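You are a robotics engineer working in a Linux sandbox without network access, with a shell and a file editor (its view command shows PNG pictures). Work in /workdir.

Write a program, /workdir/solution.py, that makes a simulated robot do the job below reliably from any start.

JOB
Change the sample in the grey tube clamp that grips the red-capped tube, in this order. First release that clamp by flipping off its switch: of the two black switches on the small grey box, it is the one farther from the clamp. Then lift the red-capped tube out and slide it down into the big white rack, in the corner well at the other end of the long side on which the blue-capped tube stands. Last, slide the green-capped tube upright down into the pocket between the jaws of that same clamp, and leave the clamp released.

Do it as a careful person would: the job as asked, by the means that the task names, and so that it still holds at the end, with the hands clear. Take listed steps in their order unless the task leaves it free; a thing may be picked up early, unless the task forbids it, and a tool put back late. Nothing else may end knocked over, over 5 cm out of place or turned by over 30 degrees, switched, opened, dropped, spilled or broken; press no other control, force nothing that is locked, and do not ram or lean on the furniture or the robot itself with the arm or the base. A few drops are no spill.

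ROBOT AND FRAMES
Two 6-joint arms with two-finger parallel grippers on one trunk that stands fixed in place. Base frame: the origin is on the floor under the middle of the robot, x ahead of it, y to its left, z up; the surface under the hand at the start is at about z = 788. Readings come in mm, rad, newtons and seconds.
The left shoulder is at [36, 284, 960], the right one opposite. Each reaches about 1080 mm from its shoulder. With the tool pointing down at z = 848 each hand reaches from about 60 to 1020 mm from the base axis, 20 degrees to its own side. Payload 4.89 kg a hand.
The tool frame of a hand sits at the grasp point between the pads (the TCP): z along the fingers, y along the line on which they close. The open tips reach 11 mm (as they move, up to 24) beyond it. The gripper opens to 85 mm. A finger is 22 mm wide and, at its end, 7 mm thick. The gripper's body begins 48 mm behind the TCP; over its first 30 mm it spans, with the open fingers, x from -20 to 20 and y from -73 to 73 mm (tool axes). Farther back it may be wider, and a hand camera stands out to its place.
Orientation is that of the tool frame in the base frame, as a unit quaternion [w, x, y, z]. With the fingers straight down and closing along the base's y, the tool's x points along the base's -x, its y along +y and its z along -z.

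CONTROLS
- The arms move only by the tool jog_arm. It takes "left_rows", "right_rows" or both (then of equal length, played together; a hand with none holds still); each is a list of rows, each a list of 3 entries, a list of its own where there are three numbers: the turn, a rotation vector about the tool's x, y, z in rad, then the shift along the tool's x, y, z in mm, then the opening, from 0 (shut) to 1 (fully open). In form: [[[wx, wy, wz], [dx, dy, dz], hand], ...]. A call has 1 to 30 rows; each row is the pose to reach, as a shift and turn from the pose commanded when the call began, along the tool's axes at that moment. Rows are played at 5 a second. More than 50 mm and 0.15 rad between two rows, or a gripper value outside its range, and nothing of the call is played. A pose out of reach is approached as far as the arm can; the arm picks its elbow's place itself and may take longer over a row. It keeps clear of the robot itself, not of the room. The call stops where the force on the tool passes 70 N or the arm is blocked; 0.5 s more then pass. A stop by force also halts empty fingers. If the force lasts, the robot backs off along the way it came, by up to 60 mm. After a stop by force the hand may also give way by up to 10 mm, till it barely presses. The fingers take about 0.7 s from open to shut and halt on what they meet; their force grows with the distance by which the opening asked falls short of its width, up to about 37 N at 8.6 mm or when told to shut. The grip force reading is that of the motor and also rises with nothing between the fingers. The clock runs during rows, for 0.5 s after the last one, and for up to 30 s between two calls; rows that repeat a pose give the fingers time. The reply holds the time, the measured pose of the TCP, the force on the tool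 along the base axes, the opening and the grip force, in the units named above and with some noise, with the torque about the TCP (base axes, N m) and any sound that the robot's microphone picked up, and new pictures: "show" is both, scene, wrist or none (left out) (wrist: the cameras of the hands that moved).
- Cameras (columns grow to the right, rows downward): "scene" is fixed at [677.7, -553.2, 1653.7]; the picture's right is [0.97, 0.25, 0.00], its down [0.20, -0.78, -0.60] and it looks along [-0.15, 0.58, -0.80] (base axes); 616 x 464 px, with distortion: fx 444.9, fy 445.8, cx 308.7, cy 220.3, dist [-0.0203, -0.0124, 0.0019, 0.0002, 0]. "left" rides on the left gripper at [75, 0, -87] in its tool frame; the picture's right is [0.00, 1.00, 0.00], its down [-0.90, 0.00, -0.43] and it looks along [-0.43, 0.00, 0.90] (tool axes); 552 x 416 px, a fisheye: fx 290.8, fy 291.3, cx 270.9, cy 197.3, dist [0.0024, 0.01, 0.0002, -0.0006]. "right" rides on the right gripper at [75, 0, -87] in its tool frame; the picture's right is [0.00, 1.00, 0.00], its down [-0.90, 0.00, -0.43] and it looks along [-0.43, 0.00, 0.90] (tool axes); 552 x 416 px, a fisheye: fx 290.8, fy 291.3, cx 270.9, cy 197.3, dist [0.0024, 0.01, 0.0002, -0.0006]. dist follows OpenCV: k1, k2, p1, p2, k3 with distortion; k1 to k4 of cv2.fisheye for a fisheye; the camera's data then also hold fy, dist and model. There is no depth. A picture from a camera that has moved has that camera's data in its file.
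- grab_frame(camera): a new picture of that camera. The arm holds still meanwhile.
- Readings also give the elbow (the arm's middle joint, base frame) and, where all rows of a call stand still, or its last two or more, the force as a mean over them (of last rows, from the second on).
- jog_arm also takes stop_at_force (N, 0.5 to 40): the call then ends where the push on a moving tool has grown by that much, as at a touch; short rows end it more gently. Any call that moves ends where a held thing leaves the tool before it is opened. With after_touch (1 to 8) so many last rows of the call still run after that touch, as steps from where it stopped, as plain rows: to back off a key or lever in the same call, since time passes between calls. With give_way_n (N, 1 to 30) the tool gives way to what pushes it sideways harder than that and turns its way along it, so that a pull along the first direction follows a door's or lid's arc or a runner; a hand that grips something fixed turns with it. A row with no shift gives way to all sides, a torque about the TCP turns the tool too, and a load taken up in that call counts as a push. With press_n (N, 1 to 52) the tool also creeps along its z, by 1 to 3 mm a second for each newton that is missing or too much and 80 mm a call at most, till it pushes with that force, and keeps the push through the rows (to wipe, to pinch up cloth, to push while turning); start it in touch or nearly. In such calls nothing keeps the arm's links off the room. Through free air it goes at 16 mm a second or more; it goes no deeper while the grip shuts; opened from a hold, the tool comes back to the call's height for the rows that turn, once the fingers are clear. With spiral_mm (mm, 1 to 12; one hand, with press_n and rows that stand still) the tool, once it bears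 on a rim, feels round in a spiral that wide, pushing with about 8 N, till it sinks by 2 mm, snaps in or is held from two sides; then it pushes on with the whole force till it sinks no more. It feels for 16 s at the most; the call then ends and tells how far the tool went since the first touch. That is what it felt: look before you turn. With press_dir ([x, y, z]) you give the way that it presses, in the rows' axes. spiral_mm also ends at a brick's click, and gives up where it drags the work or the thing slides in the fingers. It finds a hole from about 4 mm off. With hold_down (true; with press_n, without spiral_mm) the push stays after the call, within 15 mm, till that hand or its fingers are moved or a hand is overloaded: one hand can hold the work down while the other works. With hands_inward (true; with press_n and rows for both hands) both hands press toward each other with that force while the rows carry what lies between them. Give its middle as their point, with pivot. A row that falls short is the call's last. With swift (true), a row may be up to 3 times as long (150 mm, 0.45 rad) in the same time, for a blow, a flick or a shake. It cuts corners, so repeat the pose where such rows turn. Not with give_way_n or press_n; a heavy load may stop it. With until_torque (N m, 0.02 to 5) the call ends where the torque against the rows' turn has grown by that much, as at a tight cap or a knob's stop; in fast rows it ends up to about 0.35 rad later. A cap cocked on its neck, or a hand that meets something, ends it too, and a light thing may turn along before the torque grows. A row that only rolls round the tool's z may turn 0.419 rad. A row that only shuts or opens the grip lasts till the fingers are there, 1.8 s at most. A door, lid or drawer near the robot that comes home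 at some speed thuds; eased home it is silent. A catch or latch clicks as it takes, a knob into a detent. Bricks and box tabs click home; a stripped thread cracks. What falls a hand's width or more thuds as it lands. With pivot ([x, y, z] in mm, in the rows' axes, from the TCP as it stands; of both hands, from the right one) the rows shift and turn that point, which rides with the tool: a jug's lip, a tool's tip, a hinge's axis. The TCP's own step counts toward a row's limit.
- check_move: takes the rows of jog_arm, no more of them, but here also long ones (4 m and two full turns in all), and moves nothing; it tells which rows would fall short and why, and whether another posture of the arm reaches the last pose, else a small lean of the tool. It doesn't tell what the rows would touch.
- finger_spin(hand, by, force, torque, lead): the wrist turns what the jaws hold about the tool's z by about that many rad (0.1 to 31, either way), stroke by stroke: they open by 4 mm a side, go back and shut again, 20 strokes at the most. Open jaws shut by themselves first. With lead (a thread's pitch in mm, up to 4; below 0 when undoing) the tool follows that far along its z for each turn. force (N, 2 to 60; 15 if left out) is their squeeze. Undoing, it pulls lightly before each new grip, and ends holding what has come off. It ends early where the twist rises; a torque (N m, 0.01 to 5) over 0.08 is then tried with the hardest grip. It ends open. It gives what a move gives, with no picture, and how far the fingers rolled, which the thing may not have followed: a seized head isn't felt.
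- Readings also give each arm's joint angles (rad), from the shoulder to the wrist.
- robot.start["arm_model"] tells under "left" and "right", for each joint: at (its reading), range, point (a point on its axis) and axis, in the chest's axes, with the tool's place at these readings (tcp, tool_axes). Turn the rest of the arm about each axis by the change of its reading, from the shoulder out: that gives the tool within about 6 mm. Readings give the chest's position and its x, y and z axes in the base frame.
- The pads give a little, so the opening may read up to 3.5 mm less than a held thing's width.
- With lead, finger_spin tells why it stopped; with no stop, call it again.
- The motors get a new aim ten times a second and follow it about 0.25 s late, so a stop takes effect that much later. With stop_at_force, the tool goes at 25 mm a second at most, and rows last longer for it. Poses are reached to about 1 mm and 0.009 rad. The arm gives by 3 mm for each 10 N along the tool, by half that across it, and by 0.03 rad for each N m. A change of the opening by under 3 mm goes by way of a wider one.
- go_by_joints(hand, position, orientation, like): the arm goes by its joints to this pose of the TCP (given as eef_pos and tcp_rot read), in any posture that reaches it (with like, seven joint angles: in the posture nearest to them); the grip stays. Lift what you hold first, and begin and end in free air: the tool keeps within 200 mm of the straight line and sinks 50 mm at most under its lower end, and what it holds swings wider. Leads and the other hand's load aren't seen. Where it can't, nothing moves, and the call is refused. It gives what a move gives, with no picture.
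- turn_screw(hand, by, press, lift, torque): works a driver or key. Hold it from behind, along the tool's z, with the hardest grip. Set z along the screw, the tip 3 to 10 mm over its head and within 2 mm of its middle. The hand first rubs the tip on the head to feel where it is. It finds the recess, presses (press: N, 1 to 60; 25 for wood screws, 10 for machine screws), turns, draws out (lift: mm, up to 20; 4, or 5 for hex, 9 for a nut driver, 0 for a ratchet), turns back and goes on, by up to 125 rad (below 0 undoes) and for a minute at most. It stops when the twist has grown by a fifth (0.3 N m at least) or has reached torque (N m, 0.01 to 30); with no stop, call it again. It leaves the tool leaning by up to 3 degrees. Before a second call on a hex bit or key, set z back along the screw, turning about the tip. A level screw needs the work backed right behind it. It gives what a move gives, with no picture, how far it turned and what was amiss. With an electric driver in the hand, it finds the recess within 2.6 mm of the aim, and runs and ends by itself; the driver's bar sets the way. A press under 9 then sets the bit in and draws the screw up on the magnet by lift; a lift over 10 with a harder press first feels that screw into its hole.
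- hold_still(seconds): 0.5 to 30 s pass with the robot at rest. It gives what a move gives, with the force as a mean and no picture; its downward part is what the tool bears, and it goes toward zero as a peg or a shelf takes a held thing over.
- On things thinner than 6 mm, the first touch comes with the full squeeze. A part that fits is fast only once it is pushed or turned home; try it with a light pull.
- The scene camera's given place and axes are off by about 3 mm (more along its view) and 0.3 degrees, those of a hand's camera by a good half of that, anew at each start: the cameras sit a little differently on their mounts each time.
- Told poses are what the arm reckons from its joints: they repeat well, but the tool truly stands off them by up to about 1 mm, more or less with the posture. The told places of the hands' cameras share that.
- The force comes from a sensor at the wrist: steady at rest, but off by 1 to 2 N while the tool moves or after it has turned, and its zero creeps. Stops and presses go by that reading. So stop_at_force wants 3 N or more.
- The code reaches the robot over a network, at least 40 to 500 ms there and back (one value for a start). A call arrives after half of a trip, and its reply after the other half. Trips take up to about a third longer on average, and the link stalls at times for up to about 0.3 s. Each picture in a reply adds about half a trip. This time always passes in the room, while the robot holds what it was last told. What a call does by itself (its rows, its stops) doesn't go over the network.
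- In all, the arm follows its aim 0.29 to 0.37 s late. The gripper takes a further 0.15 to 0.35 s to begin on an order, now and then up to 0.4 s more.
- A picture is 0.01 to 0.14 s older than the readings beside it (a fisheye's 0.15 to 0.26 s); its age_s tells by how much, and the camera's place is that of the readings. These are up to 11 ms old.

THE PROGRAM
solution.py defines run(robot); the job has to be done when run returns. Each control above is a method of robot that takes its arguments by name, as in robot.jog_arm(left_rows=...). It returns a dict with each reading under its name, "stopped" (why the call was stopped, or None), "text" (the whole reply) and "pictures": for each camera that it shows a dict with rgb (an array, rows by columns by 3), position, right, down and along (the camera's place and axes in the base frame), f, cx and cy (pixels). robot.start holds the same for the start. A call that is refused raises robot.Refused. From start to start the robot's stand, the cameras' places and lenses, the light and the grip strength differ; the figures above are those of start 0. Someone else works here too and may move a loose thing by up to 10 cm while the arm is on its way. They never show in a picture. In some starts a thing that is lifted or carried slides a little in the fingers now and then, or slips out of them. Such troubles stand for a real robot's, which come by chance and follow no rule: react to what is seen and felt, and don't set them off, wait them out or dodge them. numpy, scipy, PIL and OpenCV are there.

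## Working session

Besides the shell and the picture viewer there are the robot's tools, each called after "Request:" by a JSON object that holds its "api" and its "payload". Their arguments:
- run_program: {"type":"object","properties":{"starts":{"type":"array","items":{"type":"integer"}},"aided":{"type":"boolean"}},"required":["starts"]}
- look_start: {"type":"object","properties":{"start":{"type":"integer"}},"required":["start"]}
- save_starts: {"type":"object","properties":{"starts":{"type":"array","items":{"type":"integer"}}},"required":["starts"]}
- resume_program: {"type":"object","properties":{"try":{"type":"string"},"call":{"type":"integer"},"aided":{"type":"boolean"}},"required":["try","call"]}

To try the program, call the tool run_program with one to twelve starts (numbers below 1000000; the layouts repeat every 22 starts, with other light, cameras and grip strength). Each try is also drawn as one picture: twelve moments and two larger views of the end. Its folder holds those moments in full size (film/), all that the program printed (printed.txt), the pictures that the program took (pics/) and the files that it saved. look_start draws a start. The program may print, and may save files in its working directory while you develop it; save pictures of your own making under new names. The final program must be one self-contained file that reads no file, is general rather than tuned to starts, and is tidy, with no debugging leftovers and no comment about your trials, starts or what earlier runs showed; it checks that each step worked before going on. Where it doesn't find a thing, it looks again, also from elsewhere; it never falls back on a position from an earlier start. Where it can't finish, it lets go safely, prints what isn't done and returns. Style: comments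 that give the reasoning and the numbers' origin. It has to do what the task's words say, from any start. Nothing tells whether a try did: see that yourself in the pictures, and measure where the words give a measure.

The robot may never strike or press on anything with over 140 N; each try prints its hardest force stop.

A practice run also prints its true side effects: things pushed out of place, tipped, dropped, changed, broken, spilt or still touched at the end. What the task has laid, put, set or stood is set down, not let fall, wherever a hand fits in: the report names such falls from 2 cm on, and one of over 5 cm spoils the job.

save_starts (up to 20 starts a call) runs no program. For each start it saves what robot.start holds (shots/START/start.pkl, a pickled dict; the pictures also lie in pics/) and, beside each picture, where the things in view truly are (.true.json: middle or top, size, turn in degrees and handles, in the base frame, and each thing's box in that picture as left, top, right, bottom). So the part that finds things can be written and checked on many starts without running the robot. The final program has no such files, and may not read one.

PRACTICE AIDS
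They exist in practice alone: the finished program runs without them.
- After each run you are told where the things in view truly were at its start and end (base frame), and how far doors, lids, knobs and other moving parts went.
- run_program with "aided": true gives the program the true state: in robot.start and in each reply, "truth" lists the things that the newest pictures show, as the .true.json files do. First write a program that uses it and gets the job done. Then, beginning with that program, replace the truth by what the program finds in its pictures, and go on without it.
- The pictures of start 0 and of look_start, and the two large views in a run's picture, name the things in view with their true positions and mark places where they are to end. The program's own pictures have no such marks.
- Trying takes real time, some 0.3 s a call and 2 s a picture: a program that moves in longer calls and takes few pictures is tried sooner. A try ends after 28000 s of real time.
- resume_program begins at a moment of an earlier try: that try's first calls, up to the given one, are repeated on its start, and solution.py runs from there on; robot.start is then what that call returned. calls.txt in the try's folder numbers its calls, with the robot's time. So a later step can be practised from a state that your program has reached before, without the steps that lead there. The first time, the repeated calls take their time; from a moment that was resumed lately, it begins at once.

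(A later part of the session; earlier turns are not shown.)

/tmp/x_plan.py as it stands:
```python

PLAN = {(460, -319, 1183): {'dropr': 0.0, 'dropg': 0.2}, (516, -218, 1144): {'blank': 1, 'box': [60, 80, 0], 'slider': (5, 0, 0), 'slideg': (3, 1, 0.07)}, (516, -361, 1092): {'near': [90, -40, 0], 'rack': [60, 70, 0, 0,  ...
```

```bash
cd /workdir/dev; cat build.sh plan.py show.sh dbg.py; wc -l p_*.py; cat p_1cam.py p_2rack.py
```

```text
#!/bin/bash
# build.sh [final | extra files]: joins the parts
cd /workdir
if [ "$1" = final ]; then cat dev/p_*.py | grep -v '^ *log(' > solution.py; else cat dev/p_*.py dev/dbg.py "$@" > solution.py; fi
python3 -m py_compile solution.py && wc -l solution.py
import sys,pickle,subprocess
plan=eval(sys.argv[1])
P={tuple(round(v) for v in pickle.load(open(f'/workdir/shots/{n}/start.pkl','rb'))['right_eef_pos']):f for n,f in plan.items()}
open('/tmp/x_plan.py','w').write(f'\nPLAN = {P!r}\n')
subprocess.run(['/workdir/dev/build.sh','/tmp/x_plan.py','dev/x_fault.py'])
#!/bin/bash
# show.sh RUN [pattern to drop]: compact logs
for d in /workdir/runs/$1_start*; do echo "== $(basename $d)"; grep -v "^  \." $d/log.txt | grep -vE "^(${2:-mark|calib|switch|pocket|check|grip})" | sed -E 's/(\.[0-9])[0-9]+/\1/g' | tr -s ' ' | sed 's/\[ /[/g; s/ \]/]/g' | tr '\n' ';'; echo; done


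# ---- development wrapper ----
import traceback, re as _re
np.set_printoptions(precision=2, suppress=True, linewidth=250)
def log(*a):
    with open('log.txt', 'a') as f:
        f.write(' '.join('%.2f' % x if isinstance(x, float) else str(x) for x in a) + '\n')
class Spy:
    def __init__(s, r): s.r = r; s.start = r.start; s.Refused = r.Refused; s.n = 0; s.hook = None
    def __getattr__(s, k):
        def call(**kw):
            s.n += 1
            rep = getattr(s.r, k)(**kw); log('  .', s.n, k, rep['text'][-150:].replace('\n', ' ') if k == 'check_move' else ''); return rep
        return call
    def jog_arm(s, **kw):
        s.n += 1
        rep = s.r.jog_arm(**kw); side = 'left' if 'left_rows' in kw else 'right'
        extra = [_re.sub('the force on the tool changed.*tool got', 'F', l) for l in rep['text'].split('\n') if not l.startswith(('left_', 'right_', 'chest', 'time', 'left joints', 'right joints'))]
        p = np.array(rep[side + '_eef_pos'])
        tr = [(t['name'][-4:], t['centre'], t['tilt']) for t in rep.get('truth', []) if t['name'] in ('tube cap', 'sample tube') and np.linalg.norm(np.array(t['centre']) - p) < 62]
        log('  .', s.n, side[0], rep['time'], p, 'F', rep[side + '_ft_force'], 'w', rep[side + '_width'], rep[side + '_gripper_force'], extra or '', tr or '')
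        if s.hook: rep = s.hook(s, kw, rep) or rep
        return rep
_run = run
def run(robot):
    spy = Spy(robot)
    if 'HOOK' in globals(): spy.hook = HOOK
    try: _run(spy)
    except Exception:
        log(traceback.format_exc()); print(traceback.format_exc()[-400:])
  165 p_1cam.py
  166 p_2rack.py
  101 p_3cap.py
   38 p_4sw.py
   69 p_5hand.py
  389 p_6job.py
  928 total
"""Changes the sample in the tube clamp.

One hand flips the clamp's switch off. The other moves the red-capped tube to the corner well
of the big rack and the green-capped tube into the clamp's pocket. A tube has under 1 mm of
play to each side in these holes, less than the cameras' told places are off. So the working
hand first calibrates its camera on the rack's wells, and feels for a hole where it still misses.

All places come from the pictures. Lengths are in mm, in the base frame unless said otherwise.
"""

import cv2
import numpy as np
from scipy import ndimage
from scipy.optimize import least_squares
from scipy.spatial import cKDTree
from scipy.spatial.transform import Rotation

# From the robot's description.
BENCH_Z = 788.0
FULL_OPEN = 85.0
TIP_REACH = 24.0                     # of nearly shut fingers, beyond the TCP
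FINGER_WIDTH = 22.0
UP = np.array([0.0, 0.0, 1.0])
DOWN = np.diag([-1.0, 1.0, -1.0])    # tool axes with the fingers straight down

# Measured sizes of the lab ware.
COLUMNS, ROWS, PITCH = 12, 8, 23.5   # the big rack's wells
RACK_Z = BENCH_Z + 52.0              # its top: 40 high, on a plate of 12; refined from the pictures
HOLE_R = 8.6                         # the dark mouth of a well or of the pocket
WELL_DEPTH, POCKET_DEPTH = 35.0, 18.0
POCKET_BELOW_RACK = 18.0             # from mouth to mouth
CAP_R, CAP_H = 9.5, 12.4
CAP_TO_FOOT = 51.6                   # from the cap's middle
ROCKER_Z = BENCH_Z + 38.0
ROCKER_GAP = 42.0

# Ways of working.
GRIP_BEHIND_CAP = 14.0               # the pads then cover the cap, and the tips stay over the clamp's jaws
AJAR = 34.0                          # opening around a cap: 7 mm to spare on each side
OVERHEAD = np.array([62.0, 0, 0])    # the TCP from a thing, for the camera (75 behind) to be nearly over it
TOUCH = 4.0                          # N: just over the force sensor's error while moving
CREEP = 8.0                          # mm/s: a stop comes 0.25 s late, which adds 2 mm or 7 N
TRIES = 6                            # grips of one tube; standing a fallen one up takes two
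UPRIGHT = np.cos(0.1)                # a smaller lean can't be told from the cap
WORK_RADIUS = 350.0                  # tubes are sought within two hands' widths around the rack
BOX_MATCH = 0.77                     # lower scores also come from other dark pairs, such as sockets
POSE_SCALE = [1, 1, 1, 0.01, 0.01, 0.01]  # for fits: at 100 mm, a turn by 0.01 rad is like a shift by 1 mm

RED, GREEN, BLUE = 0, 1, 2           # picture channels
NAMES = ("red", "green", "blue")


# ---------------------------------------------------------------- geometry and cameras

def turn(rotvec):
    return Rotation.from_rotvec(rotvec).as_matrix()


def unit(vector):
    return vector / np.linalg.norm(vector, axis=-1, keepdims=True)


def level_gap(a, b):
    """The distance between places as seen from above."""
    return np.linalg.norm((a - b)[..., :2], axis=-1)


def circle(count):
    angles = np.linspace(0, 2 * np.pi, count, endpoint=False)
    return np.column_stack([np.cos(angles), np.sin(angles)])


def leaning(direction, angle):
    """Tool axes with the wrist leaning by `angle` toward a direction and the fingers closing
    across it. Of the two such grips it is the one with less roll."""
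    side = unit(np.cross(UP, direction))
    yaw = np.arcsin(-side[0] if side[1] >= 0 else side[0])
    return turn(angle * side) @ turn(yaw * UP) @ DOWN


def triangulate(views, spots):
    """The point nearest to the lines of sight from the cameras through their spots."""
    rays = [unit(spot - view.origin) for view, spot in zip(views, spots)]
    across = [np.eye(3) - np.outer(ray, ray) for ray in rays]
    return np.linalg.pinv(sum(across)) @ sum(part @ view.origin for part, view in zip(across, views))


def sample(image, pixels):
    """Bilinear values of a one-channel image at pixels (..., 2)."""
    return ndimage.map_coordinates(image, [pixels[..., 1], pixels[..., 0]], order=1, mode="nearest")


class View:
    """A picture with its camera. `mount` is the correction of the camera's told place:
    a shift and a rotation vector, both in the camera's own axes."""

    def __init__(self, picture, mount=None):
        self.rgb = np.asarray(picture["rgb"], np.float32)
        self.grey = self.rgb.mean(axis=2)
        self.told_origin = np.asarray(picture["position"], float)
        axes = np.column_stack([picture["right"], picture["down"], picture["along"]])
        self.told_axes = Rotation.from_matrix(axes).as_matrix()
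        self.focal = np.array([picture["f"], picture.get("fy", picture["f"])], float)
        self.centre = np.array([picture["cx"], picture["cy"]], float)
        self.dist = np.asarray(picture.get("dist", np.zeros(5)), float)
        self.fisheye = picture.get("model") == "fisheye"
        self.set_mount(np.zeros(6) if mount is None else mount)

    def set_mount(self, mount):
        self.origin = self.told_origin + self.told_axes @ mount[:3]
        self.axes = self.told_axes @ turn(mount[3:])

    def _fisheye_gain(self, angle):
        return 1 + sum(k * angle ** (2 * i + 2) for i, k in enumerate(self.dist[:4]))

    def _distort(self, flat):
        k1, k2, p1, p2, k3 = self.dist
        x, y = flat[..., 0], flat[..., 1]
        r2 = np.minimum(x * x + y * y, 1.5)  # the polynomial folds back outside the picture
        gain = 1 + r2 * (k1 + r2 * (k2 + r2 * k3))
        return np.stack([x * gain + 2 * p1 * x * y + p2 * (r2 + 2 * x * x),
                         y * gain + 2 * p2 * x * y + p1 * (r2 + 2 * y * y)], axis=-1)

    def project(self, points):
        local = (np.asarray(points, float) - self.origin) @ self.axes
        if self.fisheye:
            side = np.linalg.norm(local[..., :2], axis=-1, keepdims=True) + 1e-9
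            angle = np.arctan2(side, local[..., 2:])
            flat = local[..., :2] / side * angle * self._fisheye_gain(np.minimum(angle, 1.5))
        else:
            flat = self._distort(local[..., :2] / np.maximum(local[..., 2:], 1.0))
        return flat * self.focal + self.centre

    def rays(self, pixels):
        """Unit directions (base frame) through pixels."""
        seen = (np.asarray(pixels, float) - self.centre) / self.focal
        if self.fisheye:
            side = np.linalg.norm(seen, axis=-1, keepdims=True) + 1e-9
            angle = side
            for _ in range(6):
                angle = side / self._fisheye_gain(angle)
            local = np.concatenate([seen / side * np.sin(angle), np.cos(angle)], axis=-1)
        else:
            flat = seen
            for _ in range(6):
                flat = flat + seen - self._distort(flat)
            local = unit(np.concatenate([flat, np.ones_like(flat[..., :1])], axis=-1))
        return local @ self.axes.T

    def on_level(self, pixels, z):
        """Where the rays through pixels meet the level plane at height z."""
        rays = self.rays(pixels)
        return self.origin + rays * (z - self.origin[2]) / np.minimum(rays[..., 2:], -1e-3)

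    def inside(self, pixels, margin=2):
        size = np.array(self.grey.shape[::-1])
        return np.all((pixels >= margin) & (pixels <= size - 1 - margin), axis=-1)

    def plan(self, middle, half, step):
        """The picture redrawn to scale on the level plane through `middle`.
        Gives the grey values and each one's place; rows run along x, columns along y."""
        x, y = (np.arange(-h, h + step / 2, step) for h in half)
        places = np.stack(np.broadcast_arrays(x[:, None], y[None, :], 0.0), axis=-1) + middle
        pixels = self.project(places)
        return np.where(self.inside(pixels), sample(self.grey, pixels), 0).astype(np.float32), places


def match(plan, template):
    """Normalised correlation of a template, at its middle, with each place of a plan.
    Places with under 5 grey levels of contrast are only grain, and score nothing."""
    rows, cols = template.shape
    padded = cv2.copyMakeBorder(plan, rows // 2, rows // 2, cols // 2, cols // 2, cv2.BORDER_REPLICATE)
    score = cv2.matchTemplate(padded, template, cv2.TM_CCOEFF_NORMED)
    variance = cv2.blur(plan * plan, (cols, rows)) - cv2.blur(plan, (cols, rows)) ** 2
    return np.where(variance > 5 ** 2, score, 0)


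# ---------------------------------------------------------------- the big rack

class Rack:
    """The rack's top face: the middle of its wells, and axes with x along its long side."""

    WELLS = np.array([(column, row) for column in range(COLUMNS) for row in range(ROWS)])

    def __init__(self, middle, axes):
        self.middle, self.axes = middle, axes

    def well(self, index):
        offset = (np.asarray(index) - [(COLUMNS - 1) / 2, (ROWS - 1) / 2]) * PITCH
        return self.middle + offset @ self.axes[:, :2].T

    def well_at(self, place):
        """The index of the well under a place, or None."""
        gaps = level_gap(self.well(self.WELLS), place)
        return self.WELLS[gaps.argmin()] if gaps.min() < HOLE_R else None

    def moved(self, change):
        """The rack after a shift and a turn (rotation vector) about its middle."""
        return Rack(self.middle + change[:3], turn(change[3:]) @ self.axes)


def well_lattice(view, middle, half):
    """The largest group of dark, well-sized discs that lie on a square lattice of the rack's pitch.
    Gives their places and their whole-number lattice indices."""
    plan, places = view.plan(middle, half, 1.0)
    span = np.arange(-12, 13)  # one cell of the lattice
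    disc = np.clip(np.hypot(*np.meshgrid(span, span)) - HOLE_R + 0.5, 0, 1).astype(np.float32)
    score = match(plan, disc)
    spots = places[(score > 0.6) & (score == ndimage.maximum_filter(score, 15))]
    tree = cKDTree(spots[:, :2])
    pairs = tree.query_pairs(1.15 * PITCH, output_type="ndarray")
    if len(pairs) == 0:
        return np.zeros((0, 3)), np.zeros((0, 2), int)
    links = spots[pairs[:, 1], :2] - spots[pairs[:, 0], :2]
    yaw = np.angle(np.exp(4j * np.arctan2(links[:, 1], links[:, 0])).sum()) / 4  # mean, modulo 90 degrees
    axes = turn(yaw * UP)[:2, :2] * np.median(np.linalg.norm(links, axis=1))
    best, taken = {}, set()
    for seed in range(len(spots)):
        if seed in taken:
            continue
        group, queue = {seed: np.zeros(2, int)}, [seed]
        while queue:
            here = queue.pop()
            for step in np.array([[1, 0], [-1, 0], [0, 1], [0, -1]]):
                miss, there = tree.query(spots[here, :2] + axes @ step)
                if miss < 3.5 and there not in group:  # tight enough to leave out a rack alongside
                    group[there] = group[here] + step
                    queue.append(there)
        taken.update(group)
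        best = max(best, group, key=len)
    return spots[list(best)], np.array(list(best.values()))


def find_rack(spots, index):
    """The rack from a lattice of wells, if enough are seen to count them from edge to edge."""
    if len(spots) < 0.6 * len(Rack.WELLS):
        return None
    framings = []
    for turned in (index, np.column_stack([index[:, 1], -index[:, 0]])):  # long side along either axis
        low, high = turned.min(axis=0), turned.max(axis=0)
        for column in range(low[0], high[0] - COLUMNS + 2):
            for row in range(low[1], high[1] - ROWS + 2):
                own = turned - [column, row]
                keep = np.all((own >= 0) & (own < [COLUMNS, ROWS]), axis=1)
                framings.append((own[keep], spots[keep]))
    if not framings:
        return None
    index, spots = max(framings, key=lambda framing: len(framing[0]))
    on_edges = np.r_[(index == 0).sum(axis=0), (index == [COLUMNS - 1, ROWS - 1]).sum(axis=0)]
    if on_edges.min() < 3:  # a stray disc or two make no edge
        return None
    model = Rack(np.zeros(3), np.eye(3)).well(index)
    drawn, seen = ((points - points.mean(axis=0)) @ [1, 1j, 0] for points in (model, spots))
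    axes = turn(np.angle(np.vdot(drawn, seen)) * UP)
    return Rack(spots.mean(axis=0) - axes @ model.mean(axis=0), axes)


def well_centres(view, rack):
    """Indices and pixels of the centres of those wells whose rims are plainly seen within
    about 3 mm of where `rack` has them. A rim is the steepest rise from dark to white."""
    spokes = circle(32)
    design = np.column_stack([spokes, np.ones(len(spokes))])
    outward = spokes @ rack.axes[:, :2].T
    found, pixels = [], []
    for index in Rack.WELLS:
        centre = rack.well(index)
        if unit(view.origin - centre)[2] < 0.55:  # too slanted for a sharp rim
            continue
        for reach in (4.0, 2.0):
            radii = HOLE_R + np.arange(-reach, reach + 0.01, 0.1)
            spoke_pixels = view.project(centre + outward[:, None] * radii[:, None])
            values = sample(view.grey, spoke_pixels)
            rise = ndimage.gaussian_filter1d(values, 5, axis=1, order=1, mode="nearest")
            rim = radii[rise.argmax(axis=1)]
            weights = np.ones(len(rim))
            for _ in range(4):  # a circle through the rim, with stray spokes weighed down
                ring = np.linalg.lstsq(design * weights[:, None], rim * weights, rcond=None)[0]
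                misses = design @ ring - rim
                weights = 1 / np.sqrt(1 + (misses / 0.3) ** 2)
            centre = centre + rack.axes[:, :2] @ ring[:2]
        plain = view.inside(spoke_pixels).all() and np.percentile(values[:, -1] - values[:, 0], 10) > 15
        if plain and abs(ring[2] - HOLE_R) < 0.7 and np.percentile(np.abs(misses), 90) < 0.5:  # a pixel
            found.append(index)
            pixels.append(view.project(centre))
    return np.array(found, int).reshape(-1, 2), np.array(pixels).reshape(-1, 2)


def fit_rack(view, rack):
    """The rack's pose refined in one picture, or None if its wells aren't where expected."""
    for _ in range(2):
        index, pixels = well_centres(view, rack)
        if len(index) < 10:
            return None
        fit = least_squares(lambda change: (view.project(rack.moved(change).well(index)) - pixels).ravel(),
                            np.zeros(6), loss="soft_l1", f_scale=0.3, x_scale=POSE_SCALE)
        rack = rack.moved(fit.x)
    return rack if np.median(np.abs(fit.fun)) < 0.5 else None  # pixels


def calibrate_mount(rolled, tilted, rack):
    """The correction of a hand camera's told place, or None if the pictures don't agree.

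    The right one is that with which the rack stays put while the hand turns. Rolling moves the
    last joint alone, and so gives it free of the arm's errors, but for its part along the tool.
    That part shifts the rack sideways, in opposite ways, between the two tilted views.
    `tilted` holds each of these with the tool's z."""
    racks = [fit_rack(view, rack) for view in rolled]
    if None in racks:
        return None
    seen = [well_centres(view, own) for view, own in zip(rolled, racks)]

    def misses(values):
        parts = [values[:3] / 2.0, values[3:6] / 0.003]  # the told error of a hand's camera
        for view, (index, pixels) in zip(rolled, seen):
            view.set_mount(values[:6])
            parts.append((view.project(rack.moved(values[6:]).well(index)) - pixels).ravel())
        return np.concatenate(parts)

    fit = least_squares(misses, np.zeros(12), loss="soft_l1", f_scale=0.5, x_scale=POSE_SCALE * 2)
    mount, rack = fit.x[:6], rack.moved(fit.x[6:])
    (first, first_z), (second, second_z) = tilted
    for view in (first, second):
        view.set_mount(mount)
    racks = [fit_rack(view, rack) for view in (first, second)]
    if None in racks or np.median(np.abs(fit.fun)) > 0.5:  # pixels
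        return None
    apart, shift = first_z - second_z, racks[1].middle - racks[0].middle
    along = shift @ apart / (apart @ apart)
    log("calib", mount[:3], np.median(np.abs(fit.fun)), "along", along, shift - along * apart)
    mount[:3] += first.told_axes.T @ first_z * along
    return mount if np.linalg.norm(shift - along * apart) < 2.5 else None  # the arm's error, twice over
```

```bash
cd /workdir/dev; cat p_3cap.py p_4sw.py p_5hand.py
```

```text
# ---------------------------------------------------------------- caps, pocket and bench

def colourfulness(view, colour):
    """By how much a colour's channel tops the other two. The room is mostly grey,
    so the median tint of the picture is the camera's cast, and is taken out first."""
    pale = view.rgb[(view.grey > 60) & (view.grey < 230)]  # neither lost in grain nor burnt out
    cast = np.median(pale / pale.mean(axis=1, keepdims=True), axis=0) if len(pale) else 1.0
    rgb = view.rgb / cast
    return np.maximum(rgb[..., colour] - np.delete(rgb, colour, axis=2).max(axis=2), 0)


def cap_spots(view, colour, z):
    """Places on level z of the patches that have a cap's colour and size."""
    strength = ndimage.gaussian_filter(colourfulness(view, colour), 0.8)
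    mask = (strength > 12) & (strength > 0.22 * view.rgb[..., colour])  # over the grain, and saturated
    labels, _ = ndimage.label(ndimage.binary_opening(mask, iterations=2))
    spots = []
    for number, box in enumerate(ndimage.find_objects(labels), 1):
        own = np.where(labels[box] == number, strength[box], 0)
        rows, cols = np.nonzero(own > 0.35 * own.max())  # without its faint mirror images in steel
        if len(rows) < 20:
            continue
        pixels = np.column_stack([cols + box[1].start, rows + box[0].start])
        place = view.on_level(pixels.mean(axis=0), z)
        across = view.rays(pixels) * np.linalg.norm(place - view.origin)
        short, long = 4 * np.sqrt(np.linalg.eigvalsh(np.cov(across.T))[1:])  # a disc is 4 sigma wide
        if short > 0.7 * CAP_H and long < 3.3 * CAP_R:  # leeway for a cap well off that level
            spots.append(place)
    return spots


def cap_patch(view, colour, guess):
    """The rays through the pixels around a cap, and how fully (0 to 1) each shows its colour.
    A pixel is weighed against its strongest neighbour, so that shade doesn't shift the outline."""
    strength = colourfulness(view, colour)
    reach = int(2.2 * CAP_R * view.focal[0] / np.linalg.norm(guess - view.origin))
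    pixels = np.mgrid[-reach:reach, -reach:reach].reshape(2, -1).T + view.project(guess).astype(int)
    pixels = pixels[view.inside(pixels)]
    cols, rows = pixels.T
    own, around = strength[rows, cols], ndimage.maximum_filter(strength, 5)[rows, cols]
    share = own / np.maximum(around, max(15, 0.45 * own.max(initial=0)))  # grain and mirror images stay low
    return view.rays(pixels), np.clip((share - 0.2) / 0.55, 0, 1)


def cap_cover(origin, rays, centre, axis):
    """How fully (0 to 1) each ray would show the colour of a cap in this pose. The cap is a
    cylinder whose underside is hidden by the tube, which tells its two ends apart."""
    start = origin - centre
    climb = rays @ axis
    drift = rays - np.outer(climb, axis)
    slant = np.linalg.norm(drift, axis=1) + 1e-9
    gap = np.abs(np.cross(drift, axis) @ start) / slant  # by which a ray passes the axis
    passing = -(drift @ start) / slant ** 2
    half_chord = np.sqrt(np.maximum(CAP_R ** 2 - gap ** 2, 0)) / slant
    enters, leaves = (start @ axis + (passing + way) * climb for way in (-half_chord, half_chord))
    within = np.min([CAP_R - gap, (enters + CAP_H / 2) * slant,
                     (CAP_H / 2 - np.minimum(enters, leaves)) * slant], axis=0)
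    return 0.5 + 0.5 * np.tanh(within / 0.6)  # blurred by about a pixel


def fit_cap(views, colour, guess, axis=UP, may_lean=False):
    """A cap's middle and axis (from foot to cap), and the misfit as a share of its area."""
    patches = [cap_patch(view, colour, guess) for view in views]
    areas = [seen.sum() for _, seen in patches]
    if min(areas) < 100:  # a small part of a cap in pixels, at the ranges used
        return guess, axis, np.inf

    def pose(values):
        return values[:3], unit(values[3:]) if may_lean else axis

    def misses(values):
        return np.concatenate([cap_cover(view.origin, rays, *pose(values)) - seen
                               for view, (rays, seen) in zip(views, patches)])

    fit = least_squares(misses, np.r_[guess, CAP_R * axis] if may_lean else guess, max_nfev=30, ftol=1e-5)
    return *pose(fit.x), 2 * fit.cost / sum(areas)


def fit_pocket(view, guess):
    """The centre of the pocket's mouth within 2.5 mm of `guess`, or None.
    Its rim is a rise from the dark hole to the steel around it."""
    outward = circle(60) @ np.eye(3)[:2]
    span = np.arange(-2.5, 2.51, 0.1)
    centres = guess + np.array([(x, y, 0) for x in span for y in span])
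    smooth = ndimage.gaussian_filter(view.grey, 0.6)
    inner, outer = (sample(smooth, view.project(centres[:, None] + outward * (HOLE_R + side)))
                    for side in (-0.4, 0.4))
    rises = np.maximum(outer - inner, 0)
    best = np.sqrt(rises).mean(axis=1).argmax()  # the root keeps glints from ruling
    log("pocket", centres[best] - guess, np.mean(rises[best] > 3))
    return centres[best] if np.mean(rises[best] > 3) > 0.6 else None  # most of the rim tops the grain


def free_spot(view, near):
    """The place around `near` whose surroundings, 70 mm wide, show the fewest edges."""
    plan, places = view.plan(near, (80, 80), 1.0)
    edges = np.where(plan > 0, ndimage.gaussian_gradient_magnitude(plan, 1.5), 255)  # unseen isn't free
    clutter = ndimage.maximum_filter(edges, 70, mode="constant", cval=255)
    return places[np.unravel_index(clutter.argmin(), clutter.shape)]


# ---------------------------------------------------------------- the switch box

def find_switch_box(view, middle, half):
    """The best match for the box's lid: two black rockers on grey, beside a white label.
    Gives its score (at most 1), the point between the rockers and the direction toward the label."""
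    step = 1.5
    plan, places = view.plan(middle, half, step)
    plan = 16 * np.sqrt(plan)  # evens out glare and shade
    span = np.arange(-34, 35) * step
    x, y = np.meshgrid(span, span, indexing="ij")
    best = (0.0, None, None)
    for direction in circle(60):
        along, across = x * direction[0] + y * direction[1], np.abs(y * direction[0] - x * direction[1])
        # The lid is 86 x 58, a rocker 14 x 22, and the label begins 20 from the rockers' middle.
        lid = ((across < 40) & (along > -20) & (along < 31)).astype(np.float32)
        rockers = (np.abs(along) < 11) & (np.abs(across - ROCKER_GAP / 2) < 7)
        template = 0.7 * (along > 20) - rockers
        template = ((template - template[lid > 0].mean()) * lid).astype(np.float32)
        mean, square = (cv2.filter2D(image, -1, lid / lid.sum()) for image in (plan, plan * plan))
        spread = np.sqrt(np.maximum(square - mean ** 2, 5 ** 2) * lid.sum())
        score = cv2.filter2D(plan, -1, template / np.linalg.norm(template)) / spread
        at = np.unravel_index(score.argmax(), score.shape)
        if score[at] > best[0]:
            best = (float(score[at]), places[at], np.r_[direction, 0.0])
    return best


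def find_off_mark(view, rocker):
    """The place of the white O, 4.8 mm across, on the rocker whose middle is about at `rocker`, or None."""
    step = 0.2
    plan, places = view.plan(rocker, (13, 13), step)
    span = np.arange(-22, 23) * step
    ring = np.exp(-((np.hypot(*np.meshgrid(span, span)) - 2.4) / 0.8) ** 2).astype(np.float32)
    score = match(plan, ring)
    log("mark", float(score.max()))
    return places[np.unravel_index(score.argmax(), score.shape)] if score.max() > 0.6 else None


# ---------------------------------------------------------------- the arms

class Failure(Exception):
    """A step could not be done."""


class Hand:
    """One arm with its gripper and camera."""

    def __init__(self, robot, side):
        self.robot, self.side = robot, side
        self._read(robot.start)
        self.home = self.place
        self.aimed_axes = self.axes  # rows count from the commanded pose, not from the measured one
        self.opening = min(self.width, FULL_OPEN)
        self.holding = False
        self.mount = np.zeros(6)

    def _read(self, reply):
        w, x, y, z = reply[f"{self.side}_tcp_rot"]
        self.axes = Rotation.from_quat([x, y, z, w]).as_matrix()
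        self.place = np.array(reply[f"{self.side}_eef_pos"], float)
        self.width = reply[f"{self.side}_width"]
        self.clicked = any("heard" in line and "click" in line for line in reply["text"].splitlines())

    def move(self, place=None, axes=None, opening=None, speed=150.0, rest=1, touch=None):
        """Goes straight to a pose, or as near as the arm reaches, at `speed` mm/s, and rests for some
        rows. With `touch` it halts at a push of that many newtons. Tells whether the way was free."""
        place = self.place if place is None else place
        axes = self.aimed_axes if axes is None else axes
        self.opening = self.opening if opening is None else opening
        guard = {} if touch is None else {"stop_at_force": touch}
        share = 0.0
        while share < 1:  # a call takes 30 rows, 5 a second, each turning by under 0.15 rad
            shift = self.aimed_axes.T @ (place - self.place)
            swing = Rotation.from_matrix(self.aimed_axes.T @ axes).as_rotvec()
            needed = int(max(np.linalg.norm(shift) / (speed / 5), np.linalg.norm(swing) / 0.12)) + 1
            shares = [row / needed for row in range(1, min(needed, 30 - rest) + 1)]
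            share = shares[-1]
            rows = [[(swing * part).tolist(), (shift * part).tolist(), self.opening / FULL_OPEN]
                    for part in shares + [share] * rest]
            reply = self.robot.jog_arm(**{f"{self.side}_rows": rows}, **guard)
            self._read(reply)
            self.aimed_axes = self.aimed_axes @ turn(swing * share)
            if Rotation.from_matrix(self.aimed_axes.T @ self.axes).magnitude() > 0.03:  # cut short
                self.aimed_axes = self.axes
            if self.holding and self.width < CAP_R:
                self.holding = False
                raise Failure("the tube slipped out of the fingers")
            if reply["stopped"]:
                if touch is None:
                    raise Failure(f"the {self.side} arm was stopped")
                return False
        return True

    def settle(self, place):
        """The arm lands up to 1 mm off its aim. Aims again, a few times, to halve that sideways."""
        for _ in range(3):
            if level_gap(place, self.place) > 0.5:
                self.move(place)

    def look(self):
        return View(self.robot.grab_frame(camera=self.side)["pictures"][self.side], self.mount)

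    def look_from(self, place, axes=DOWN, **how):
        self.move(place, axes, rest=3, **how)  # the arm lags, and a picture is up to 0.26 s old
        return self.look()
```

```bash
cd /workdir/dev; cat p_6job.py
```

```text
# ---------------------------------------------------------------- the job

def likeliest_offset(misses):
    """Where a hole's mouth most likely is, from the first aim, given the offsets at which the foot stuck."""
    span = np.arange(-5, 5.01, 0.2)
    offsets = np.array([(x, y, 0) for x in span for y in span])
    # The aim is good to about 1 mm, and less so along x, where the tube can swing between the pads.
    chance = (1 + np.sum((offsets / [1.6, 1.0, 1.0]) ** 2, axis=1)) ** -2
    rim = max([0.0] + [miss[2] for miss in misses])
    for miss in misses:
        # The lowest 4 mm of a tube are narrower and enter from up to 2 mm off: such a miss was near.
        odds = [0.03, 1, 1, 0.03] if miss[2] < rim - 2 else [0.01, 0.05, 1, 1]
        chance *= np.interp(level_gap(offsets, miss), [0.6, 1.2, 1.8, 2.6], odds)
    return offsets[chance.argmax()] + rim * UP


class Job:
    """The job's three steps, and what is known so far of the things that they need."""

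    def __init__(self, robot):
        self.robot = robot
        self.left, self.right = Hand(robot, "left"), Hand(robot, "right")
        self.hand = self.presser = None      # for the tubes, and for the switch
        self.outlooks = self.bench_views()
        self.box_near = self.rack_near = None
        self.rack = self.goal = self.pocket = None
        self.overviews = []                  # pictures of the rack and its surroundings, the newest first
        self.held_cap = self.held_axis = self.seen_cap = None  # of the tube in the fingers, in tool axes

    # Finding things

    def bench_views(self):
        """Sets of pictures of the whole bench: the first ones, then new ones from other places."""
        yield [View(picture) for picture in self.robot.start["pictures"].values()]
        for x, y in ((480, 220), (620, 340), (360, 340), (680, 200)):  # spread over the arms' reach
            views = [hand.look_from(np.array([x, side * y, BENCH_Z + 330]))
                     for hand, side in ((self.right, -1), (self.left, 1))]
            yield views + [View(self.robot.grab_frame(camera="scene")["pictures"]["scene"])]

    def survey(self):
        """Finds roughly whichever of the rack and the switch box isn't known."""
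        middle, half = np.array([650.0, 0.0, 0.0]), (380, 600)  # what the hands reach of the bench
        for views in self.outlooks:
            self.overviews = views + self.overviews
            if self.rack_near is None:
                wells = max((well_lattice(view, middle + RACK_Z * UP, half)[0] for view in views), key=len)
                if len(wells) > 24:  # more than any of the small racks and blocks has
                    self.rack_near = wells.mean(axis=0)
            if self.box_near is None:
                score, box, _ = max((find_switch_box(view, middle + ROCKER_Z * UP, half) for view in views),
                                    key=lambda found: found[0])
                log("survey", score, box, self.rack_near)
                if score > BOX_MATCH:
                    self.box_near = box
            if self.rack_near is not None and self.box_near is not None:
                return
        raise Failure(f"the {'big rack' if self.rack_near is None else 'switch box'} was not found")

    def rack_views(self):
        """Looks at the whole rack from one place after another. Gives each picture that shows it."""
        for offset in ([40, 0, 135], [20, 0, 170], [-30, 0, 220], [10, 40, 170], [10, -40, 170], [40, 0, 135]):
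            view = self.hand.look_from(self.rack_near + offset, opening=None if self.hand.holding else FULL_OPEN)
            wells, index = well_lattice(view, self.rack_near, (280, 280))
            if len(wells) > 10:
                self.rack_near = wells.mean(axis=0)
            rack = find_rack(wells, index)
            if rack and self.rack and rack.axes[:, 0] @ self.rack.axes[:, 0] < 0:
                rack = rack.moved(np.r_[0, 0, 0, np.pi * UP])  # its ends look alike: keep the numbering
            rack = rack and fit_rack(view, rack)
            log("rack", len(wells), rack and rack.middle)
            if rack:
                self.rack, self.rack_near = rack, rack.middle
                self.overviews.insert(0, view)
                yield view
        raise Failure("the big rack, with the blue-capped tube in it, was not seen clearly")

    def calibrate(self):
        """Calibrates the working hand's camera, anew if the rack is moved meanwhile."""
        hand = self.hand
        for view in self.rack_views():
            place = hand.place
            rolled = [view] + [hand.look_from(place, turn(roll * UP) @ DOWN) for roll in (1.2, -1.2)]
            tilted = [(hand.look_from(place, turn([tilt, 0, 0]) @ DOWN), hand.axes[:, 2])
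                      for tilt in (0.35, -0.35)]
            mount = calibrate_mount(rolled, tilted, self.rack)
            if mount is not None:
                hand.mount = mount
                return

    def choose_well(self):
        """The goal is the corner at the other end of the long side on which the blue tube stands."""
        for view in self.rack_views():
            for spot in cap_spots(view, BLUE, self.cap_z):
                well = self.rack.well_at(spot)
                if well is not None:
                    self.goal = (COLUMNS - 1 if well[0] < COLUMNS / 2 else 0,
                                 0 if well[1] < ROWS / 2 else ROWS - 1)
                    return

    @property
    def cap_z(self):
        """The height of a cap's middle in the rack; in the clamp it is within 5 mm of that."""
        return self.rack.middle[2] - WELL_DEPTH + CAP_TO_FOOT

    def above(self, place):
        """The TCP over a place, so high that a held tube's foot clears the other caps by 8 mm."""
        return np.r_[place[:2], self.cap_z + CAP_H / 2 + 8 + CAP_TO_FOOT + GRIP_BEHIND_CAP]

    def nearest_cap(self, views, colour, near):
        """The patch of a cap's colour that is nearest to `near`, in the first picture that shows one."""
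        for view in views:
            spots = [spot for spot in cap_spots(view, colour, self.cap_z)
                     if level_gap(spot, self.rack.middle) < WORK_RADIUS]
            if spots:
                return min(spots, key=lambda spot: level_gap(spot, near))
        return None

    def measure_tube(self, colour, near):
        """The cap's middle and the axis of a tube, from close views; None if they show no tube."""
        for _ in range(3):  # till the views are centred on it
            views = [self.hand.look_from(self.above(near) + OVERHEAD, opening=AJAR)]
            views.append(self.hand.look_from(self.hand.place - OVERHEAD))
            spots = [self.nearest_cap([view], colour, near) for view in views]
            if any(spot is None for spot in spots):
                return None
            aimed, near = near, triangulate(views, spots)
            if not BENCH_Z < near[2] < self.above(near)[2]:  # the two patches aren't one thing
                return None
            if level_gap(near, aimed) < 15:
                break
        cap, axis, misfit = fit_cap(views, colour, near)
        log("cap", colour, cap, misfit)
        if misfit > 0.04:  # more than blur explains: it leans or lies, so look from the sides too
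            views += [self.hand.look_from(self.above(near) + [45, side, 0]) for side in (45, -45)]
            cap, axis, misfit = min((fit_cap(views, colour, near, guess, may_lean=True)
                                     for guess in (UP, *circle(6) @ np.eye(3)[:2])), key=lambda fit: fit[2])
            log("leaning", cap, axis, misfit)
        if misfit > 0.2:
            return None
        return cap, UP if axis[2] > UPRIGHT else axis

    def locate(self, colour, near=None):
        """Measures a tube where it is expected or was last seen. Failing that, looks around from higher up."""
        if near is None:
            near = self.nearest_cap(self.overviews, colour, self.rack.middle)
        tube = None if near is None else self.measure_tube(colour, near)
        near = self.rack.middle if near is None else near
        for x, y in ((0, 0), (-130, 0), (90, 0), (0, -140), (0, 140)):  # about half a picture apart
            if tube is None:
                view = self.hand.look_from(self.above(near) + [x, y, 90], opening=FULL_OPEN)
                spot = self.nearest_cap([view], colour, near)
                tube = None if spot is None else self.measure_tube(colour, spot)
        if tube is None:
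            raise Failure(f"the {NAMES[colour]}-capped tube was not found")
        return tube

    def find_well(self, view=None):
        """The goal well's mouth: from a close picture if the rack is still in place, else from a new look."""
        rack = view and fit_rack(view, self.rack)
        if rack:
            self.rack = rack
        else:
            next(self.rack_views())
        return self.rack.well(self.goal)

    def find_pocket(self):
        """Checks that the pocket is open where the red tube stood. The two sightings are about equally good."""
        for side in (0, 12, -12):  # from farther aside a jaw would hide the rim
            view = self.hand.look_from(self.above(self.pocket) + OVERHEAD + [0, side, 0])
            mouth = fit_pocket(view, self.pocket)
            if mouth is not None:
                return (mouth + self.pocket) / 2
        raise Failure("the clamp's pocket was not seen")

    # The switch

    def find_switch(self):
        """The O mark of the rocker farther from the clamp, and the direction to that rocker's O end."""
        hand = self.presser
        while True:  # ends with the survey's last outlook at the latest
            over = self.box_near + OVERHEAD + 75 * UP  # near enough for the O to be 9 pixels wide
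            hand.move(over + 80 * UP, DOWN, opening=0)
            if hand.move(over, speed=25, rest=3, touch=2 * TOUCH):
                view = hand.look()
                score, box, toward = find_switch_box(view, self.box_near, (70, 70))
                log("box", score, box, toward)
                if score > BOX_MATCH - 0.1:  # from near, the print on the lid spoils the match a little
                    rockers = [box + side * ROCKER_GAP / 2 * np.cross(toward, UP) for side in (-1, 1)]
                    mark = find_off_mark(view, max(rockers, key=lambda rocker: level_gap(rocker, self.pocket)))
                    if mark is not None:
                        return mark, toward
            hand.move(over + 80 * UP)
            self.box_near = None
            self.survey()

    def flip_switch(self):
        """Presses the O end of the rocker with the shut fingers."""
        hand, clicked = self.presser, False
        for beyond, force in ((8, 6), (6, 8), (9, 10)):  # the raised end lies 8 mm beyond the O
            mark, toward = self.find_switch()
            lookout = hand.place
            # The tips are as wide as the rocker is long. Leaning, only their lower edge bears on it.
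            axes = leaning(toward, 0.3)
            edge = TIP_REACH * axes[:, 2] + FINGER_WIDTH / 2 * axes[:, 0] * np.sign(axes[:, 0] @ toward)
            press = mark + beyond * toward - edge
            hand.move(press + 18 * UP, axes)
            hand.move(press - 10 * UP, speed=CREEP, touch=force)
            clicked = clicked or hand.clicked
            hand.move(press + 18 * UP)
            after = find_off_mark(hand.look_from(lookout), mark)
            log("switch", mark, after, clicked)
            # The O stands above the rocker's pivot, so flipping off carries it 2.5 mm toward that end.
            if after is not None and level_gap(after, mark) < 6 and (clicked or (after - mark) @ toward > 1.5):
                hand.move(hand.home)
                return
        raise Failure("the switch did not flip")

    # The tubes

    def pick(self, colour, cap, axis):
        """Grips a tube by its cap and lifts it. The hand leans with it by up to 45 degrees:
        half the turn that stands a lying tube up, so that it is clear of the bench before and after."""
        hand = self.hand
        tilt = np.arccos(axis[2])
        if tilt > 2.0:
            raise Failure("the tube is upside down")
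        lean = min(tilt, np.pi / 4)
        axes = leaning(axis, lean) if tilt else DOWN
        # On a lying tube the fingers sit 8 mm higher, or their corners would reach below it.
        grip = cap - GRIP_BEHIND_CAP * axes[:, 2] + 8 * (tilt - lean) / (np.pi / 4) * UP
        hand.move(self.above(grip), axes, opening=AJAR)
        hand.move(grip, speed=25, touch=TOUCH)
        if np.linalg.norm(hand.place - grip) > 4:
            raise Failure("something is in the fingers' way")
        hand.settle(np.r_[grip[:2], hand.place[2]])
        hand.move(opening=0)
        log("grip", hand.place - grip, hand.width)
        if not 2 * CAP_R - 3.5 < hand.width < 2 * CAP_R + 2.5:  # the pads give by up to 3.5 mm
            hand.move(opening=AJAR)
            raise Failure("the fingers missed the cap")
        self.held_cap = axes.T @ (cap - hand.place) * [1, 0, 1]  # the pads centre it between them
        self.held_axis = axes.T @ axis
        self.seen_cap = self.cap_in_hand(hand.look(), colour)
        hand.holding = True
        if not hand.move(self.above(hand.place), speed=25, touch=2 * TOUCH):  # a free tube needs no pull
            hand.move(grip, speed=CREEP, touch=TOUCH)
            self.open_hand()
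            raise Failure("the tube is held fast")

    def cap_in_hand(self, view, colour):
        """Where one picture has the held cap, in tool axes. Its bearing is sharp, its range is not."""
        hand = self.hand
        guess = hand.place + hand.axes @ self.held_cap
        guess = min(cap_spots(view, colour, guess[2]), key=lambda spot: level_gap(spot, guess), default=guess)
        cap, _, _ = fit_cap([view], colour, guess, hand.axes @ self.held_axis)
        return hand.axes.T @ (cap - hand.place)

    def slide(self, view, colour):
        """How far the held tube has slid down in the fingers since it was gripped, by its cap's bearing."""
        camera = self.hand.axes.T @ (view.origin - self.hand.place)
        then, now = self.seen_cap - camera, self.cap_in_hand(view, colour) - camera
        return now[2] * then[0] / now[0] - then[2]

    def carry(self, colour, mouth, find_mouth):
        """Brings the tube over its hole and looks at both again. Gives the TCP's place with the foot at the mouth."""
        to_tcp = CAP_TO_FOOT * UP - DOWN @ self.held_cap
        for _ in range(3):
            view = self.hand.look_from(self.above(mouth + to_tcp), speed=100)
            aimed, mouth = mouth, find_mouth(view)
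            if level_gap(mouth, aimed) < 3:
                log("carried", mouth - aimed, "slide", self.slide(view, colour))
                return mouth + to_tcp + self.slide(view, colour) * UP
        raise Failure("the rack keeps being moved")

    def insert(self, at_mouth, depth):
        """Slides the held tube down to its hole's floor. Where the foot meets the rim, it lifts
        and tries the likeliest place left; dragging it over the rim would twist it in the fingers."""
        hand, misses = self.hand, []
        hand.move(self.above(at_mouth))
        if not hand.move(at_mouth + 8 * UP, speed=25, touch=TOUCH):
            raise Failure("something is in the tube's way")
        while len(misses) < 16:  # about enough to cover the whole search area
            hand.settle(at_mouth + likeliest_offset(misses) + 6 * UP)
            if hand.move(np.r_[hand.place[:2], at_mouth[2] - 7], speed=CREEP, touch=TOUCH):  # it is well in
                if hand.move(hand.place - depth * UP, speed=1.5 * CREEP, touch=TOUCH):
                    raise Failure("the tube met no floor")
            log("peck", hand.place - at_mouth)
            if at_mouth[2] - hand.place[2] > depth - 6:  # nothing but the floor stops it that deep
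                return
            misses.append(hand.place - at_mouth)
            hand.move(np.r_[hand.place[:2], max(at_mouth[2], hand.place[2]) + 6], speed=25)
        raise Failure("the tube did not go in")

    def open_hand(self):
        """Opens just a little at first, so that the fingers still fence the tube in as the squeeze ends."""
        self.hand.holding = False
        for opening in (2 * CAP_R + 2.5, AJAR):
            self.hand.move(opening=opening, rest=2)

    def free_hand(self):
        """Raises the hand. A tube still in it is stood on a clear part of the bench,
        where its flat foot rights it for a new grip."""
        hand = self.hand
        hand.move(self.above(hand.place), speed=60)
        if hand.holding:
            near = np.r_[self.pocket[:2] - 110 * unit(self.pocket[:2]), BENCH_Z]  # on the robot's side
            spot = free_spot(hand.look_from(self.above(near) + OVERHEAD / 2, speed=100), near)
            axis = DOWN @ self.held_axis
            axes = turn([0, -np.arctan2(axis[0], axis[2]), 0]) @ DOWN
            standing = spot + CAP_TO_FOOT * UP - axes @ self.held_cap
            hand.move(self.above(standing), axes)
            hand.move(standing - 8 * UP, speed=1.5 * CREEP, touch=TOUCH)
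            log("stood", spot, hand.place - standing)
            self.open_hand()
            hand.move(self.above(hand.place), speed=60)

    def transfer(self, colour, near, find_mouth, depth):
        """Moves a tube into a hole, again and again till new pictures show it standing on the floor there."""
        for tries_left in range(TRIES, -1, -1):
            mouth = find_mouth()
            cap, axis = self.locate(colour, near)
            log("check", cap - mouth - (CAP_TO_FOOT - depth) * UP)
            seated = mouth + (CAP_TO_FOOT - depth) * UP  # the limits are twice the play and errors
            if level_gap(cap, seated) < 3 and abs(cap[2] - seated[2]) < 4 and axis[2] > UPRIGHT:
                return
            if not tries_left:
                raise Failure(f"the {NAMES[colour]}-capped tube is not in its place")
            try:
                self.pick(colour, cap, axis)
                if axis[2] > UPRIGHT:  # a fallen tube is only stood up this time round
                    self.insert(self.carry(colour, mouth, find_mouth), depth)
                    self.open_hand()
            except Failure as why:
                print(f"Looking for the {NAMES[colour]}-capped tube again: {why}.")
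            self.let_go()
            near = self.hand.place

    def let_go(self):
        """Frees the hand; a second time if the tube slips out or the arm is stopped on the way."""
        try:
            self.free_hand()
        except Failure:
            self.free_hand()

    # The three steps

    def release_clamp(self):
        self.survey()
        box_is_left = self.box_near[1] > self.rack_near[1]
        self.presser, self.hand = (self.left, self.right) if box_is_left else (self.right, self.left)
        self.calibrate()
        self.choose_well()
        cap, _ = self.locate(RED)  # the shut jaws hold it centred over the pocket
        self.pocket = np.r_[cap[:2], self.rack.middle[2] - POCKET_BELOW_RACK]
        self.flip_switch()

    def rack_red_tube(self):
        self.transfer(RED, self.pocket, self.find_well, WELL_DEPTH)

    def clamp_green_tube(self):
        mouth = self.find_pocket()
        self.transfer(GREEN, None, lambda view=None: mouth, POCKET_DEPTH)

    def clear_hands(self):
        """Sets down what is held, and raises both hands well over everything on the bench."""
        if self.hand and self.hand.holding:
            self.let_go()
        for hand in (self.left, self.right):
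            if hand.place[2] < BENCH_Z + 250:
                hand.move(np.r_[hand.place[:2], BENCH_Z + 260])


def run(robot):
    job = Job(robot)
    steps = [("releasing the clamp", job.release_clamp),
             ("putting the red-capped tube into the rack", job.rack_red_tube),
             ("putting the green-capped tube into the clamp", job.clamp_green_tube)]
    try:
        while steps:
            steps[0][1]()
            steps.pop(0)
    except Exception as why:  # whatever it was, a held tube still has to be set down
        print(f"Stopped: {why}. Not done: {'; '.join(name for name, _ in steps)}.")
    try:
        job.clear_hands()
    except (Failure, robot.Refused) as why:
        print(f"The hands are not clear: {why}.")
```

```bash
cd /workdir; cat dev/x_fault.py; python3 dev/plan.py "{5:dict(slideg=(0,0,-0.16)),3:dict(dropg=.2),24:dict(slider=(0,2.5,0))}"
```

```text
# ---- fault injection (dev only); PLAN maps the start's hand position to a dict of faults
import inspect
_Job = Job
class Job(_Job):
    def __init__(s, robot):
        s.f = dict(PLAN[tuple(round(v) for v in robot.start["right_eef_pos"])]); log("FAULTS", s.f)
        if s.f.get("blank"):
            robot.start = dict(robot.start, pictures={k: dict(p, rgb=np.full_like(p["rgb"], 90)) for k, p in robot.start["pictures"].items()})
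        super().__init__(robot)
        jog = robot.jog_arm; s.colour = None
        def jog_arm(**kw):
            where = [f.function for f in inspect.stack()]; c = "rg"[s.colour or 0]
            if "carry" in where and "drop" + c in s.f:
                fr = s.f.pop("drop" + c); rows = kw["right_rows"]; k = int(fr * (len(rows) - 3))
                rows = rows + rows[-1:] * 4
                kw["right_rows"] = [[a, b, 0.3 if k <= i < k + 4 else 0] for i, (a, b, _) in enumerate(rows)]
            if "pick" in where and s.hand.holding and "slide" + c in s.f:
                dz, dx, pitch = s.f.pop("slide" + c); R = turn([0, pitch, 0]); Z = [0, 0, 0]
                sh = (np.array([dx, 0, 14 - dz]) - R @ [0, 0, 14]).tolist()
                jog(right_rows=[[Z, Z, .4]] * 4 + [[[0, pitch / 2, 0], sh, .4]] + [[[0, pitch, 0], sh, .4]] * 4 + [[[0, pitch, 0], sh, 0]] * 6)
                up = R.T @ [0, 0, -(65. - dz)]
                return jog(right_rows=[[Z, (up * k / 10).tolist(), 0] for k in range(1, 11)] + [[[0, -pitch / 2, 0], up.tolist(), 0]] + [[[0, -pitch, 0], up.tolist(), 0]] * 3)
            return jog(**kw)
        robot.jog_arm = jog_arm
    def pick(s, colour, *a):
        s.colour = colour; return super().pick(colour, *a)
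    def carry(s, colour, mouth, find):
        if colour == 0 and "rack" in s.f:
            d = np.array(s.f.pop("rack"), float); s.rack = s.rack.moved(d); s.rack_near = s.rack.middle; mouth = s.rack.well(s.goal)
        return super().carry(colour, mouth, find)
    def flip_switch(s):
        if "box" in s.f: s.box_near = s.box_near + s.f.pop("box")
        return super().flip_switch()
    def calibrate(s):
        if "near" in s.f: s.rack_near = s.rack_near + s.f.pop("near")
        return super().calibrate()
print = log
999 solution.py
```

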